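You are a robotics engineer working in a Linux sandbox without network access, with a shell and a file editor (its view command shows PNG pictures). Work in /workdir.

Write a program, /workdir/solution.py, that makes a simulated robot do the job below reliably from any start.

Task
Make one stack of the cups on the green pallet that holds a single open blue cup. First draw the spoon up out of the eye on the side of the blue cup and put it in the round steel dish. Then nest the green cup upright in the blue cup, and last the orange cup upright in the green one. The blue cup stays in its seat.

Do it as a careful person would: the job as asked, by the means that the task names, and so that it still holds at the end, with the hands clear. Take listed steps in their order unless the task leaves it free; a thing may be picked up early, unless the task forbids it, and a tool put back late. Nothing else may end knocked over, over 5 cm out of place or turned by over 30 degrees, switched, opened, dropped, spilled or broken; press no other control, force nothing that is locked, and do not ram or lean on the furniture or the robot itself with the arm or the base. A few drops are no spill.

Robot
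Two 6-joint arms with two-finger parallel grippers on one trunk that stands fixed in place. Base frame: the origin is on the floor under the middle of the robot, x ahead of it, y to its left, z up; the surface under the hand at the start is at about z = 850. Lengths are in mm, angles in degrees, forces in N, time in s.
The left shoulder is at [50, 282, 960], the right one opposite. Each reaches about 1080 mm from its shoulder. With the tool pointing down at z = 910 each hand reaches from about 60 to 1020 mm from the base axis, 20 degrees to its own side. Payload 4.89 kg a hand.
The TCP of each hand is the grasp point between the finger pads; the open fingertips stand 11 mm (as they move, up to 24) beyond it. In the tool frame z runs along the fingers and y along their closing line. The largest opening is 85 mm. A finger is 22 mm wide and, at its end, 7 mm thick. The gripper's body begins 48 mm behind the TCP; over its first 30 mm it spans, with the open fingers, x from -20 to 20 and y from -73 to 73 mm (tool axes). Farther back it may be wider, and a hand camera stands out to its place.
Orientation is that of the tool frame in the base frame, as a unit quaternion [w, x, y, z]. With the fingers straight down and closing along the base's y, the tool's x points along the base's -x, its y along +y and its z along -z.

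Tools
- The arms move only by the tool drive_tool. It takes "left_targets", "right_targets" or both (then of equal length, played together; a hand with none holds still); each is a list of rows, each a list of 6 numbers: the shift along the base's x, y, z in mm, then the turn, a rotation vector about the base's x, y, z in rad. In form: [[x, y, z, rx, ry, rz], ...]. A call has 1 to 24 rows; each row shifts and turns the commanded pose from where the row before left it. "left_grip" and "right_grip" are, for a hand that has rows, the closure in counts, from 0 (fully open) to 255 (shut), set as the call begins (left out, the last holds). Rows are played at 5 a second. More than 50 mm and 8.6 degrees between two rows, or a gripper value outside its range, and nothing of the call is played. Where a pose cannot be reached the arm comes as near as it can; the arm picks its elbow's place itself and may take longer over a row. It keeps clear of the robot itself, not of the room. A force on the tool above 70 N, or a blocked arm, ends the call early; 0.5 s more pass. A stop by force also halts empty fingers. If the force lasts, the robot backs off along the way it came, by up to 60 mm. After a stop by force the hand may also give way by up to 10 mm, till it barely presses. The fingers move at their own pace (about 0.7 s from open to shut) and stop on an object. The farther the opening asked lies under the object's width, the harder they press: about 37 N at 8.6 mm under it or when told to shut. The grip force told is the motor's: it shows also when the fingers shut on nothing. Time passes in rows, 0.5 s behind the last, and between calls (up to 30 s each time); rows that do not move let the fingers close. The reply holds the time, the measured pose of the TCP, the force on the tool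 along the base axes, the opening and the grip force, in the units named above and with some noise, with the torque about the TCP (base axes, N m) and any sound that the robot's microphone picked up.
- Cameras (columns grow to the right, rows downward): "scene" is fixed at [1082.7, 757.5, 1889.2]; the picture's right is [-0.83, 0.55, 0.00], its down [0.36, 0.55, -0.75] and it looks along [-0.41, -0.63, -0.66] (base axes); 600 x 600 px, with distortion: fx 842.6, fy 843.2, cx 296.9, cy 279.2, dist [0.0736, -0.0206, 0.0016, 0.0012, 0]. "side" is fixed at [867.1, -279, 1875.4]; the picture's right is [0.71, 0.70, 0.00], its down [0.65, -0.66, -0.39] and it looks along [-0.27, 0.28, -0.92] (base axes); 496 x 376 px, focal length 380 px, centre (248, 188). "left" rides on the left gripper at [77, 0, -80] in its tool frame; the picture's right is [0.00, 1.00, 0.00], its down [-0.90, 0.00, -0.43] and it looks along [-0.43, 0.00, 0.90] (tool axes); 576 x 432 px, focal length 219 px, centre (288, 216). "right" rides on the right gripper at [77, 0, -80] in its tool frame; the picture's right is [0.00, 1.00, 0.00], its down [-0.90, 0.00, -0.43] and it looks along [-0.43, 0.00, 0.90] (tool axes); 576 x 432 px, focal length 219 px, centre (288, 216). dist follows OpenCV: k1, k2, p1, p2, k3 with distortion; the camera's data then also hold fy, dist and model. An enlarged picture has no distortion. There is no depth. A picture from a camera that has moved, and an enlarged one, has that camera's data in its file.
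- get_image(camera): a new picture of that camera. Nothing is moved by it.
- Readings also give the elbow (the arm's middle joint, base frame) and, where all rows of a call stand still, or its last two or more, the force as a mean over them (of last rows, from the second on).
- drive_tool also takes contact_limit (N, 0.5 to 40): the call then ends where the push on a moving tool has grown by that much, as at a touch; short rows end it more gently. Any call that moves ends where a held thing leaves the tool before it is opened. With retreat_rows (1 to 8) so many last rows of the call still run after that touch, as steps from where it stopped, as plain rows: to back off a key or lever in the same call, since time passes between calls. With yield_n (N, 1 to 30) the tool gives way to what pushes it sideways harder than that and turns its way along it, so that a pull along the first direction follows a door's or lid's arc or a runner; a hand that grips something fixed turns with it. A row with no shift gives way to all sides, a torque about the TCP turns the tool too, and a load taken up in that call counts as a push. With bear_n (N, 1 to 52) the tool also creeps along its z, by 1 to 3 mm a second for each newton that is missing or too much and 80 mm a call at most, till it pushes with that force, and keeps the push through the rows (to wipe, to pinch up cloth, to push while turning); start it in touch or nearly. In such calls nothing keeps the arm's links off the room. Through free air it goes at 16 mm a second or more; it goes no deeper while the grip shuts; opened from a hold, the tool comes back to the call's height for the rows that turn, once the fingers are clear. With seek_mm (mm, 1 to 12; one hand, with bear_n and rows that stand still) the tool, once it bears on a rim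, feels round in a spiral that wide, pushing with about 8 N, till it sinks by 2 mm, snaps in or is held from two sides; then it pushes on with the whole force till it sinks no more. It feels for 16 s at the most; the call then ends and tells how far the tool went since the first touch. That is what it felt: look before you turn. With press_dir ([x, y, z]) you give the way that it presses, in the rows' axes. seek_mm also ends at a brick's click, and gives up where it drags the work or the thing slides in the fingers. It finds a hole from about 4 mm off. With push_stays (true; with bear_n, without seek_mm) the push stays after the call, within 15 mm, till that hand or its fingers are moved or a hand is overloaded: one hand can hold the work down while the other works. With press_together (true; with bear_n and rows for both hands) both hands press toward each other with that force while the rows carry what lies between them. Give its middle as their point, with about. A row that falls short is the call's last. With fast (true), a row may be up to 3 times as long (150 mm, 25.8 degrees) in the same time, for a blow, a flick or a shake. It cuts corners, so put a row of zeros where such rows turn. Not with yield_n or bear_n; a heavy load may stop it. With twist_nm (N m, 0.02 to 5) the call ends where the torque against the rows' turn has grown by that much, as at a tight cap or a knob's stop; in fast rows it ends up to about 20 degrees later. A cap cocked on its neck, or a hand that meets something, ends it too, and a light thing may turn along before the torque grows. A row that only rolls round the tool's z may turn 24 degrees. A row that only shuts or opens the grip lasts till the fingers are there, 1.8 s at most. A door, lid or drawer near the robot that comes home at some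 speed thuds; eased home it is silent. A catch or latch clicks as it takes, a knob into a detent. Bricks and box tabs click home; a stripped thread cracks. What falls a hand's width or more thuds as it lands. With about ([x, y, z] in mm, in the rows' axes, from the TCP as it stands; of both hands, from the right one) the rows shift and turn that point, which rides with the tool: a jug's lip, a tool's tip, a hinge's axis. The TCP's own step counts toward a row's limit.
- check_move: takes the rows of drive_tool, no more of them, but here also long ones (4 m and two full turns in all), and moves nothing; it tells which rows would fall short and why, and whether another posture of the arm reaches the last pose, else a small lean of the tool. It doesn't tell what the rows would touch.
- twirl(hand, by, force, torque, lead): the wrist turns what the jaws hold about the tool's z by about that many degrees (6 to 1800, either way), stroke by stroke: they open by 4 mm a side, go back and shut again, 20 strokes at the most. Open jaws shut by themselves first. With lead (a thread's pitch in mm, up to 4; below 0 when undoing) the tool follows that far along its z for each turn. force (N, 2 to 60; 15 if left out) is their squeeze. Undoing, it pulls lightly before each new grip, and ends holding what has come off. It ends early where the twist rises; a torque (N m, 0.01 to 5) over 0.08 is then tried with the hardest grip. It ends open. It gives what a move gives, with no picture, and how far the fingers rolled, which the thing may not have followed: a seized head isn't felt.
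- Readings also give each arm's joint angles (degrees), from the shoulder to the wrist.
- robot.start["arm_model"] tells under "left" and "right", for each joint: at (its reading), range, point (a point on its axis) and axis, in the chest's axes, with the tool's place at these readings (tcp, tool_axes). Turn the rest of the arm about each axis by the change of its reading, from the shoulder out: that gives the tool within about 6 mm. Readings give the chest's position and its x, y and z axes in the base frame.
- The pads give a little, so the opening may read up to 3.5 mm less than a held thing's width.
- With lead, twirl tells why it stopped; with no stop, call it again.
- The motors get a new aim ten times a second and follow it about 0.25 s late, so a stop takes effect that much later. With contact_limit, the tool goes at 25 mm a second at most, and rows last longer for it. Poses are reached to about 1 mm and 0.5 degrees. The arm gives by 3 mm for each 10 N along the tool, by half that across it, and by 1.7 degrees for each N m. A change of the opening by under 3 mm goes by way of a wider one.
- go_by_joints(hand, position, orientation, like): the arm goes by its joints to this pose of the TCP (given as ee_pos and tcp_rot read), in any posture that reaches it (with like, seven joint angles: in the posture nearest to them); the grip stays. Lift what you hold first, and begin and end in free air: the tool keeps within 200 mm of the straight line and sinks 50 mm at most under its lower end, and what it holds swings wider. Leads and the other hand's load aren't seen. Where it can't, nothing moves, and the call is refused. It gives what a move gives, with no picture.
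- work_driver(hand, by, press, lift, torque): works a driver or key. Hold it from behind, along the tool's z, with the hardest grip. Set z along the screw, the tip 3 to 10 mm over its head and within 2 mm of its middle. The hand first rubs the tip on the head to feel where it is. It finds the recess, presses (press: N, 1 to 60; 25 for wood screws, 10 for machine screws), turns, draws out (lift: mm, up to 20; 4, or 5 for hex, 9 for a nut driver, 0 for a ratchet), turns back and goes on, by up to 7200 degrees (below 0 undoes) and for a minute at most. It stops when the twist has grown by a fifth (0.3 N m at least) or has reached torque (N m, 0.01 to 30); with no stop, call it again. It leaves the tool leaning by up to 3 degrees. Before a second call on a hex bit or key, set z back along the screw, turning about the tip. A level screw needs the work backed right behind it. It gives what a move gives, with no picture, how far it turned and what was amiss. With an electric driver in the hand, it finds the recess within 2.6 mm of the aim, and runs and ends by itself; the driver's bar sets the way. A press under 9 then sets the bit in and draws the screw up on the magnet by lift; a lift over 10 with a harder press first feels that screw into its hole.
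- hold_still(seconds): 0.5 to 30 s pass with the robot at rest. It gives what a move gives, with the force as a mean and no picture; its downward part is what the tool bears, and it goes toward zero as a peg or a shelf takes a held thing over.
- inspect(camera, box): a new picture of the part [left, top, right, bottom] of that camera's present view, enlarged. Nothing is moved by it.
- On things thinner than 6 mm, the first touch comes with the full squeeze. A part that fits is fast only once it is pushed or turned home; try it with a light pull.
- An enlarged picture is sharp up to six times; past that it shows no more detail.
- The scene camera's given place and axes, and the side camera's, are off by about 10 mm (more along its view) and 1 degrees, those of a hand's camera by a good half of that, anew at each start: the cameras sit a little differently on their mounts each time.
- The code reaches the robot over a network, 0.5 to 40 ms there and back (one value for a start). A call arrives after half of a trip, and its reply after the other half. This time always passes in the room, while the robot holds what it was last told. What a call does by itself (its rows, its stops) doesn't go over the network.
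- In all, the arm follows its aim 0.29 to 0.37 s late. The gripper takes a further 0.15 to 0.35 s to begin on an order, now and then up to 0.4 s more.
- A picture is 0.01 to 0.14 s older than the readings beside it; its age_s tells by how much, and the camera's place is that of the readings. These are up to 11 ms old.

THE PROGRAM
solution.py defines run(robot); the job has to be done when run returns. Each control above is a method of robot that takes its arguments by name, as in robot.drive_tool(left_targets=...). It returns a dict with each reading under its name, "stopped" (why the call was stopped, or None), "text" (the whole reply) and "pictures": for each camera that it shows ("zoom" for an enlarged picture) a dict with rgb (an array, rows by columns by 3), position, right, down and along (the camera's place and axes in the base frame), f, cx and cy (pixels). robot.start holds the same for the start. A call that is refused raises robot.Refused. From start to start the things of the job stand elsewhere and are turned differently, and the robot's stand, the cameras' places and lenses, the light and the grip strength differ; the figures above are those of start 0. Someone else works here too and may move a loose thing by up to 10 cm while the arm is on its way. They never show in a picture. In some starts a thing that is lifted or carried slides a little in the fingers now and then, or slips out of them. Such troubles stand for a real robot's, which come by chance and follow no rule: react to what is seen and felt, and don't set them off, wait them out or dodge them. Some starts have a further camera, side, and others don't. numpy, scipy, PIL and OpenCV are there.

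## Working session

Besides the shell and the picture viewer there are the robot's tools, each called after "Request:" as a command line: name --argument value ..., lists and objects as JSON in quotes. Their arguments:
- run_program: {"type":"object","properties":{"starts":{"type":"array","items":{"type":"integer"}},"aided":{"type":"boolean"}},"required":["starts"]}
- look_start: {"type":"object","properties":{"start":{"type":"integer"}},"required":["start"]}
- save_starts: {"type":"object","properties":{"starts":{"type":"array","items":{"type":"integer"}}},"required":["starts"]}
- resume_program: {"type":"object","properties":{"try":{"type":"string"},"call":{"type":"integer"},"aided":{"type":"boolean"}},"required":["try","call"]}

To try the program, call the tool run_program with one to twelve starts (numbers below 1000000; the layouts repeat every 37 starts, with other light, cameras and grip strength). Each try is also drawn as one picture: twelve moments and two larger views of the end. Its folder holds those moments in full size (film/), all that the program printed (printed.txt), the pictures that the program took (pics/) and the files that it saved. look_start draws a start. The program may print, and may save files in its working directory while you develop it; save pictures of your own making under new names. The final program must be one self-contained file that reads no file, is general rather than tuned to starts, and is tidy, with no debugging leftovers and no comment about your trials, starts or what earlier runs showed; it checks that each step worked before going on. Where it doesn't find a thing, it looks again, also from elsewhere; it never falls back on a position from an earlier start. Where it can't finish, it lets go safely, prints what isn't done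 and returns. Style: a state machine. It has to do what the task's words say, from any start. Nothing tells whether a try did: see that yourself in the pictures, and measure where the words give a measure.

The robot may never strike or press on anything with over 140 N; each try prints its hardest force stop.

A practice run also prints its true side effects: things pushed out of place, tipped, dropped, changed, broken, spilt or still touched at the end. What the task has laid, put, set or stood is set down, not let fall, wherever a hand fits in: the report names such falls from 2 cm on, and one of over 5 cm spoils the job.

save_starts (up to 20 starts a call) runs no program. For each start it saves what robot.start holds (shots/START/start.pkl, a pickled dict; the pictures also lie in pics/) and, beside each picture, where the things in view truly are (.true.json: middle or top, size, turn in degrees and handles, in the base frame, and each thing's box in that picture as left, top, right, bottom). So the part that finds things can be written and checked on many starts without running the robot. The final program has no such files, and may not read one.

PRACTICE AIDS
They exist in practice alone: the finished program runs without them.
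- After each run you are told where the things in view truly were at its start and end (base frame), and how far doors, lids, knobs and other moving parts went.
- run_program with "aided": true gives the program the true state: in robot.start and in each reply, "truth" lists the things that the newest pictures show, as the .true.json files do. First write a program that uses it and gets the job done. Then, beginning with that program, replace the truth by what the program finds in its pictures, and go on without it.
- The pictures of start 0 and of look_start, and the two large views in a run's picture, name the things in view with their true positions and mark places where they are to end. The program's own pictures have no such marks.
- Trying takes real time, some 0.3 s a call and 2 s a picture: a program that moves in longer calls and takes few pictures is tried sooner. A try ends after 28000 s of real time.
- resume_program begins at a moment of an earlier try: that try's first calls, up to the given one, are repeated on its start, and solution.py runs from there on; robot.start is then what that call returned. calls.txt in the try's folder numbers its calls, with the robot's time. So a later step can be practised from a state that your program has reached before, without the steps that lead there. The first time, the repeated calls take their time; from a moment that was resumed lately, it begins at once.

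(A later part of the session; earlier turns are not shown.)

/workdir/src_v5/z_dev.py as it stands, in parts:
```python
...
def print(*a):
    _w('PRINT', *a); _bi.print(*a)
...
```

Request:
run_program --starts '[408,410,412,415,419,420,424,426,428,433,437,442]'

```text
start 408: the program ran to its end; ended at 176 s after 125 calls; force stops 0; side effects: none; picture: runs/051_start408/film.png
truly, at the start (base frame, mm): coffee spoon middle [844.0, -140.0, 942.0], turned -24.0 degrees; steel parts dish middle [845.0, -337.0, 871.0], turned -13.0 degrees; cup middle [497.0, -266.0, 898.0], turned 24.0 degrees; cup middle [852.0, -101.0, 925.0], turned -100.0 degrees; cup middle [598.0, 174.0, 898.0], turned -150.0 degrees; cup pallet middle [650.0, -655.0, 875.0], turned -90.0 degrees
truly, at the end (base frame, mm): coffee spoon middle [842.0, -338.0, 867.0], turned 105.0 degrees; steel parts dish middle [845.0, -337.0, 871.0], turned -13.0 degrees; cup middle [858.0, -88.0, 949.0], turned 36.0 degrees; cup middle [850.0, -101.0, 925.0], turned -99.0 degrees; cup middle [844.0, -88.0, 972.0], turned 147.0 degrees
Done: the spoon is in the dish and the cups are stacked.

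start 410: the program ran to its end; ended at 201 s after 141 calls; force stops 0; side effects: none; picture: runs/051_start410/film.png
truly, at the start (base frame, mm): coffee spoon middle [679.0, -7.0, 942.0], turned -24.0 degrees; steel parts dish middle [446.0, -271.0, 871.0], turned -67.0 degrees; cup middle [362.0, 17.0, 898.0], turned -21.0 degrees; cup middle [687.0, 32.0, 925.0], turned -100.0 degrees; cup middle [412.0, 367.0, 898.0], turned 112.0 degrees; puzzle tray middle [570.0, 370.0, 856.0], turned -88.0 degrees; cup pallet middle [745.0, 94.0, 875.0], turned -90.0 degrees; L-shaped puzzle piece middle [634.0, -414.0, 853.0], turned -172.0 degrees; puzzle tile middle [670.0, -459.0, 853.0], turned -84.0 degrees
truly, at the end (base frame, mm): coffee spoon middle [445.0, -274.0, 867.0], turned 91.0 degrees; steel parts dish middle [446.0, -271.0, 871.0], turned -67.0 degrees; cup middle [694.0, 34.0, 950.0], turned -41.0 degrees; cup middle [686.0, 32.0, 925.0], turned -101.0 degrees; cup middle [696.0, 42.0, 976.0], turned 17.0 degrees
truly, parts that move: lid stopper turns from 0 (shut) to 80 (open) degrees: 0 at the start, 0 to 0 on the way, 0 at the end; red emergency stop slides from 0 (shut) to 8 (open) mm: 0 at the start, 0 to 0 on the way, 0 at the end
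Done: the spoon is in the dish and the cups are stacked.

start 412: the program ran to its end; ended at 170 s after 127 calls; force stops 0; side effects: none; picture: runs/051_start412/film.png
truly, at the start (base frame, mm): coffee spoon middle [844.0, -58.0, 942.0], turned -24.0 degrees; steel parts dish middle [707.0, -340.0, 871.0], turned 59.0 degrees; cup middle [479.0, -256.0, 898.0], turned 92.0 degrees; cup middle [852.0, -19.0, 925.0], turned -100.0 degrees; cup middle [471.0, 2.0, 898.0], turned -154.0 degrees
truly, at the end (base frame, mm): coffee spoon middle [709.0, -342.0, 867.0], turned 91.0 degrees; steel parts dish middle [707.0, -340.0, 871.0], turned 59.0 degrees; cup middle [851.0, -1.0, 949.0], turned 105.0 degrees; cup middle [852.0, -18.0, 925.0], turned -101.0 degrees; cup middle [846.0, -5.0, 972.0], turned 151.0 degrees
Done: the spoon is in the dish and the cups are stacked.

start 415: the program ran to its end; ended at 166 s after 123 calls; force stops 0; side effects: none; picture: runs/051_start415/film.png
truly, at the start (base frame, mm): coffee spoon middle [673.0, -6.0, 943.0], turned -97.0 degrees; steel parts dish middle [523.0, -446.0, 871.0], turned 94.0 degrees; cup middle [625.0, -187.0, 898.0], turned 126.0 degrees; cup middle [680.0, 32.0, 925.0], turned -100.0 degrees; cup middle [389.0, 173.0, 898.0], turned 36.0 degrees
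truly, at the end (base frame, mm): coffee spoon middle [520.0, -447.0, 867.0], turned 78.0 degrees; steel parts dish middle [523.0, -446.0, 871.0], turned 94.0 degrees; cup middle [675.0, 46.0, 949.0], turned 146.0 degrees; cup middle [681.0, 33.0, 925.0], turned -102.0 degrees; cup middle [691.0, 39.0, 972.0], turned -16.0 degrees; lid stopper middle [529.0, 685.0, 872.0], turned to 0.0 degrees (shut 0.0, open 80.0); cup lid middle [519.0, 703.0, 860.0], turned 110.0 degrees
truly, parts that move: lid stopper turns from 0 (shut) to 80 (open) degrees: 0 at the start, 0 to 0 on the way, 0 at the end
Done: the spoon is in the dish and the cups are stacked.

start 419: the program ran to its end; ended at 166 s after 123 calls; force stops 0; side effects: none; picture: runs/051_start419/film.png
truly, at the start (base frame, mm): coffee spoon middle [794.0, -104.0, 942.0], turned -24.0 degrees; steel parts dish middle [726.0, -320.0, 871.0], turned -177.0 degrees; cup middle [539.0, -124.0, 898.0], turned 76.0 degrees; cup middle [802.0, -65.0, 925.0], turned -100.0 degrees; cup middle [416.0, 181.0, 898.0], turned 32.0 degrees
truly, at the end (base frame, mm): coffee spoon middle [722.0, -322.0, 867.0], turned 92.0 degrees; steel parts dish middle [726.0, -320.0, 871.0], turned -177.0 degrees; cup middle [807.0, -48.0, 949.0], turned 73.0 degrees; cup middle [803.0, -64.0, 925.0], turned -103.0 degrees; cup middle [813.0, -59.0, 972.0], turned -17.0 degrees
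truly, parts that move: lid stopper turns from 0 (shut) to 80 (open) degrees: 0 at the start, 0 to 0 on the way, 0 at the end
Done: the spoon is in the dish and the cups are stacked.

start 420: the program ran to its end; ended at 207 s after 142 calls; force stops 0; side effects: none; picture: runs/051_start420/film.png
truly, at the start (base frame, mm): coffee spoon middle [852.0, -7.0, 942.0], turned -24.0 degrees; steel parts dish middle [438.0, -319.0, 871.0], turned 41.0 degrees; cup middle [464.0, -82.0, 898.0], turned 48.0 degrees; cup middle [860.0, 32.0, 925.0], turned -100.0 degrees; cup middle [488.0, 275.0, 898.0], turned -169.0 degrees
truly, at the end (base frame, mm): coffee spoon middle [438.0, -320.0, 867.0], turned 90.0 degrees; steel parts dish middle [438.0, -319.0, 871.0], turned 41.0 degrees; cup middle [869.0, 46.0, 949.0], turned 36.0 degrees; cup middle [860.0, 32.0, 925.0], turned -101.0 degrees; cup middle [855.0, 36.0, 973.0], turned -151.0 degrees
truly, parts that move: lid stopper turns from 0 (shut) to 80 (open) degrees: 0 at the start, 0 to 0 on the way, 0 at the end
Done: the spoon is in the dish and the cups are stacked.

start 424: the program ran to its end; ended at 226 s after 160 calls; force stops 0; side effects: none; picture: runs/051_start424/film.png
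truly, at the start (base frame, mm): coffee spoon middle [784.0, 93.0, 942.0], turned -24.0 degrees; steel parts dish middle [459.0, -274.0, 871.0], turned 13.0 degrees; cup middle [661.0, 69.0, 898.0], turned -168.0 degrees; cup middle [792.0, 132.0, 925.0], turned -100.0 degrees; cup middle [332.0, 164.0, 898.0], turned -175.0 degrees; puzzle tray middle [620.0, 470.0, 856.0], turned -88.0 degrees
truly, at the end (base frame, mm): coffee spoon middle [455.0, -278.0, 867.0], turned 94.0 degrees; steel parts dish middle [459.0, -274.0, 871.0], turned 13.0 degrees; cup middle [785.0, 137.0, 949.0], turned -145.0 degrees; cup middle [790.0, 134.0, 925.0], turned -100.0 degrees; cup middle [791.0, 134.0, 972.0], turned -96.0 degrees
pinch_cup: the green cup is not as it was seen
Done: the spoon is in the dish and the cups are stacked.

start 426: the program ran to its end; ended at 224 s after 167 calls; force stops 0; side effects: none; picture: runs/051_start426/film.png
truly, at the start (base frame, mm): coffee spoon middle [844.0, -137.0, 942.0], turned -24.0 degrees; steel parts dish middle [476.0, -381.0, 871.0], turned -92.0 degrees; cup middle [506.0, -162.0, 898.0], turned -49.0 degrees; cup middle [852.0, -98.0, 925.0], turned -100.0 degrees; cup middle [439.0, -3.0, 898.0], turned -43.0 degrees
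truly, at the end (base frame, mm): coffee spoon middle [473.0, -383.0, 867.0], turned 89.0 degrees; steel parts dish middle [476.0, -381.0, 871.0], turned -92.0 degrees; cup middle [858.0, -96.0, 949.0], turned -54.0 degrees; cup middle [852.0, -97.0, 925.0], turned -100.0 degrees; cup middle [857.0, -96.0, 974.0], turned -62.0 degrees; cup lid middle [519.0, 703.0, 860.0], turned 110.0 degrees
truly, parts that move: lid stopper turns from 0 (shut) to 80 (open) degrees: 0 at the start, 0 to 0 on the way, 0 at the end
nest_cup: the load has slipped out of the fingers
Done: the spoon is in the dish and the cups are stacked.

start 428: the program ran to its end; ended at 201 s after 138 calls; force stops 0; side effects: none; picture: runs/051_start428/film.png
truly, at the start (base frame, mm): coffee spoon middle [778.0, -7.0, 942.0], turned -24.0 degrees; steel parts dish middle [439.0, -308.0, 871.0], turned -144.0 degrees; cup middle [381.0, 16.0, 898.0], turned -91.0 degrees; cup middle [786.0, 32.0, 925.0], turned -100.0 degrees; cup middle [610.0, 216.0, 898.0], turned 39.0 degrees
truly, at the end (base frame, mm): coffee spoon middle [436.0, -309.0, 867.0], turned 95.0 degrees; steel parts dish middle [439.0, -308.0, 871.0], turned -144.0 degrees; cup middle [787.0, 34.0, 950.0], turned -92.0 degrees; cup middle [785.0, 34.0, 925.0], turned -101.0 degrees; cup middle [794.0, 46.0, 975.0], turned 26.0 degrees
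truly, parts that move: lid stopper turns from 0 (shut) to 80 (open) degrees: 0 at the start, 0 to 0 on the way, 0 at the end; red emergency stop slides from 0 (shut) to 8 (open) mm: 0 at the start, 0 to 0 on the way, 0 at the end
Done: the spoon is in the dish and the cups are stacked.

start 433: the program ran to its end; ended at 192 s after 138 calls; force stops 0; side effects: none; picture: runs/051_start433/film.png
truly, at the start (base frame, mm): coffee spoon middle [688.0, 93.0, 942.0], turned -24.0 degrees; steel parts dish middle [528.0, -194.0, 871.0], turned 156.0 degrees; cup middle [507.0, 74.0, 898.0], turned -87.0 degrees; cup middle [696.0, 132.0, 925.0], turned -100.0 degrees; cup middle [459.0, 452.0, 898.0], turned -58.0 degrees; L-shaped puzzle piece middle [643.0, -314.0, 853.0], turned -172.0 degrees
truly, at the end (base frame, mm): coffee spoon middle [525.0, -196.0, 867.0], turned 88.0 degrees; steel parts dish middle [528.0, -194.0, 871.0], turned 156.0 degrees; cup middle [698.0, 134.0, 949.0], turned -82.0 degrees; cup middle [695.0, 134.0, 925.0], turned -99.0 degrees; cup middle [690.0, 137.0, 975.0], turned -138.0 degrees
truly, parts that move: lid stopper turns from 0 (shut) to 80 (open) degrees: 0 at the start, 0 to 0 on the way, 0 at the end; red emergency stop slides from 0 (shut) to 8 (open) mm: 0 at the start, 0 to 0 on the way, 0 at the end
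Done: the spoon is in the dish and the cups are stacked.

start 437: the program ran to its end; ended at 213 s after 157 calls; force stops 0; side effects: none; picture: runs/051_start437/film.png
truly, at the start (base frame, mm): coffee spoon middle [794.0, 26.0, 942.0], turned -24.0 degrees; steel parts dish middle [392.0, -158.0, 871.0], turned -142.0 degrees; cup middle [458.0, 22.0, 898.0], turned 41.0 degrees; cup middle [802.0, 65.0, 925.0], turned -100.0 degrees; cup middle [642.0, 258.0, 898.0], turned -23.0 degrees
truly, at the end (base frame, mm): coffee spoon middle [387.0, -157.0, 867.0], turned 117.0 degrees; steel parts dish middle [392.0, -158.0, 871.0], turned -142.0 degrees; cup middle [808.0, 80.0, 950.0], turned 43.0 degrees; cup middle [800.0, 67.0, 925.0], turned -101.0 degrees; cup middle [809.0, 70.0, 976.0], turned -38.0 degrees; cup pallet middle [600.0, -605.0, 875.0], turned -90.0 degrees
pinch_cup: the green cup is not as it was seen
Done: the spoon is in the dish and the cups are stacked.

start 442: the program ran to its end; ended at 268 s after 191 calls; force stops 0; side effects: none; picture: runs/051_start442/film.png
truly, at the start (base frame, mm): coffee spoon middle [844.0, 64.0, 942.0], turned -24.0 degrees; steel parts dish middle [839.0, -226.0, 873.0], turned -106.0 degrees; cup middle [673.0, -64.0, 898.0], turned -22.0 degrees; cup middle [852.0, 103.0, 925.0], turned -100.0 degrees; cup middle [465.0, 411.0, 898.0], turned 61.0 degrees; puzzle tray middle [620.0, 370.0, 856.0], turned -88.0 degrees
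truly, at the end (base frame, mm): coffee spoon middle [843.0, -227.0, 869.0], turned 106.0 degrees; steel parts dish middle [839.0, -226.0, 873.0], turned -106.0 degrees; cup middle [860.0, 112.0, 950.0], turned -1.0 degrees; cup middle [850.0, 103.0, 925.0], turned -100.0 degrees; cup middle [860.0, 111.0, 974.0], turned -4.0 degrees; lid stopper middle [528.0, 685.0, 872.0], turned to 0.0 degrees (shut 0.0, open 80.0); cup lid middle [519.0, 704.0, 860.0], turned 110.0 degrees
truly, parts that move: lid stopper turns from 0 (shut) to 80 (open) degrees: 0 at the start, 0 to 0 on the way, 0 at the end; rail carriage slides from 0 (shut) to 300 (open) mm: 0 at the start, 0 to 0 on the way, 0 at the end
nest_cup: the load has slipped out of the fingers
Done: the spoon is in the dish and the cups are stacked.
```

View /workdir/runs/051_start442/film.png

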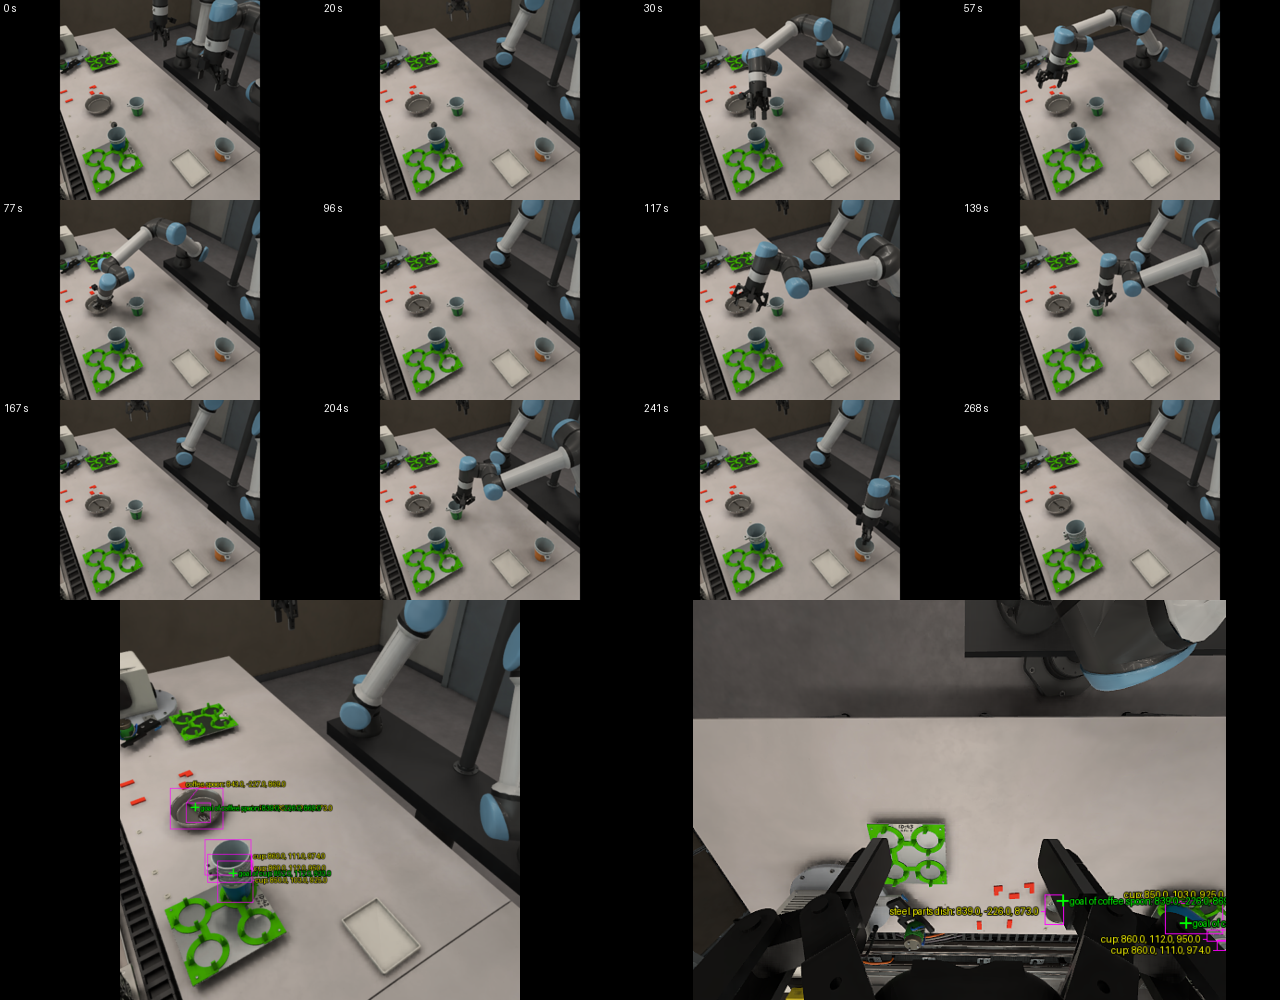

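```bash
cd /workdir; cmp solution.py final_v3.py && cmp solution.py runs/051_start442/solution.py && echo same; python - <<'E'
from PIL import Image
import glob
ds=sorted(glob.glob('runs/051_start*'))
W=Image.new('RGB',(400*6,400*2))
for i,d in enumerate(ds):
    im=Image.open(d+'/film.png').convert('RGB'); W.paste(im.crop((120,600,520,1000)),(400*(i%6),400*(i//6)))
W.resize((1800,600)).save('v/ends.png'); print([d[-3:] for d in ds])
E
```

```text
same
['408', '410', '412', '415', '419', '420', '424', '426', '428', '433', '437', '442']
```

View /workdir/v/ends.png

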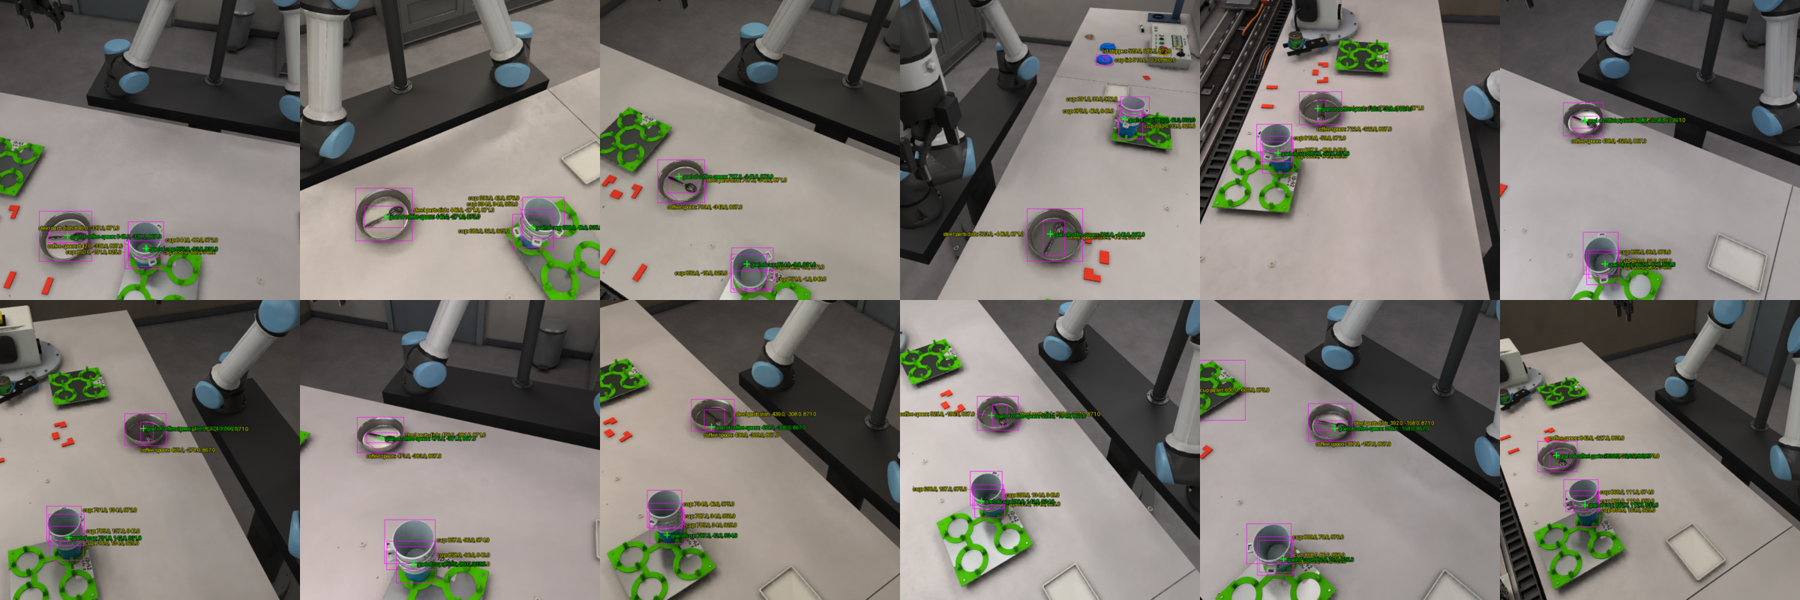

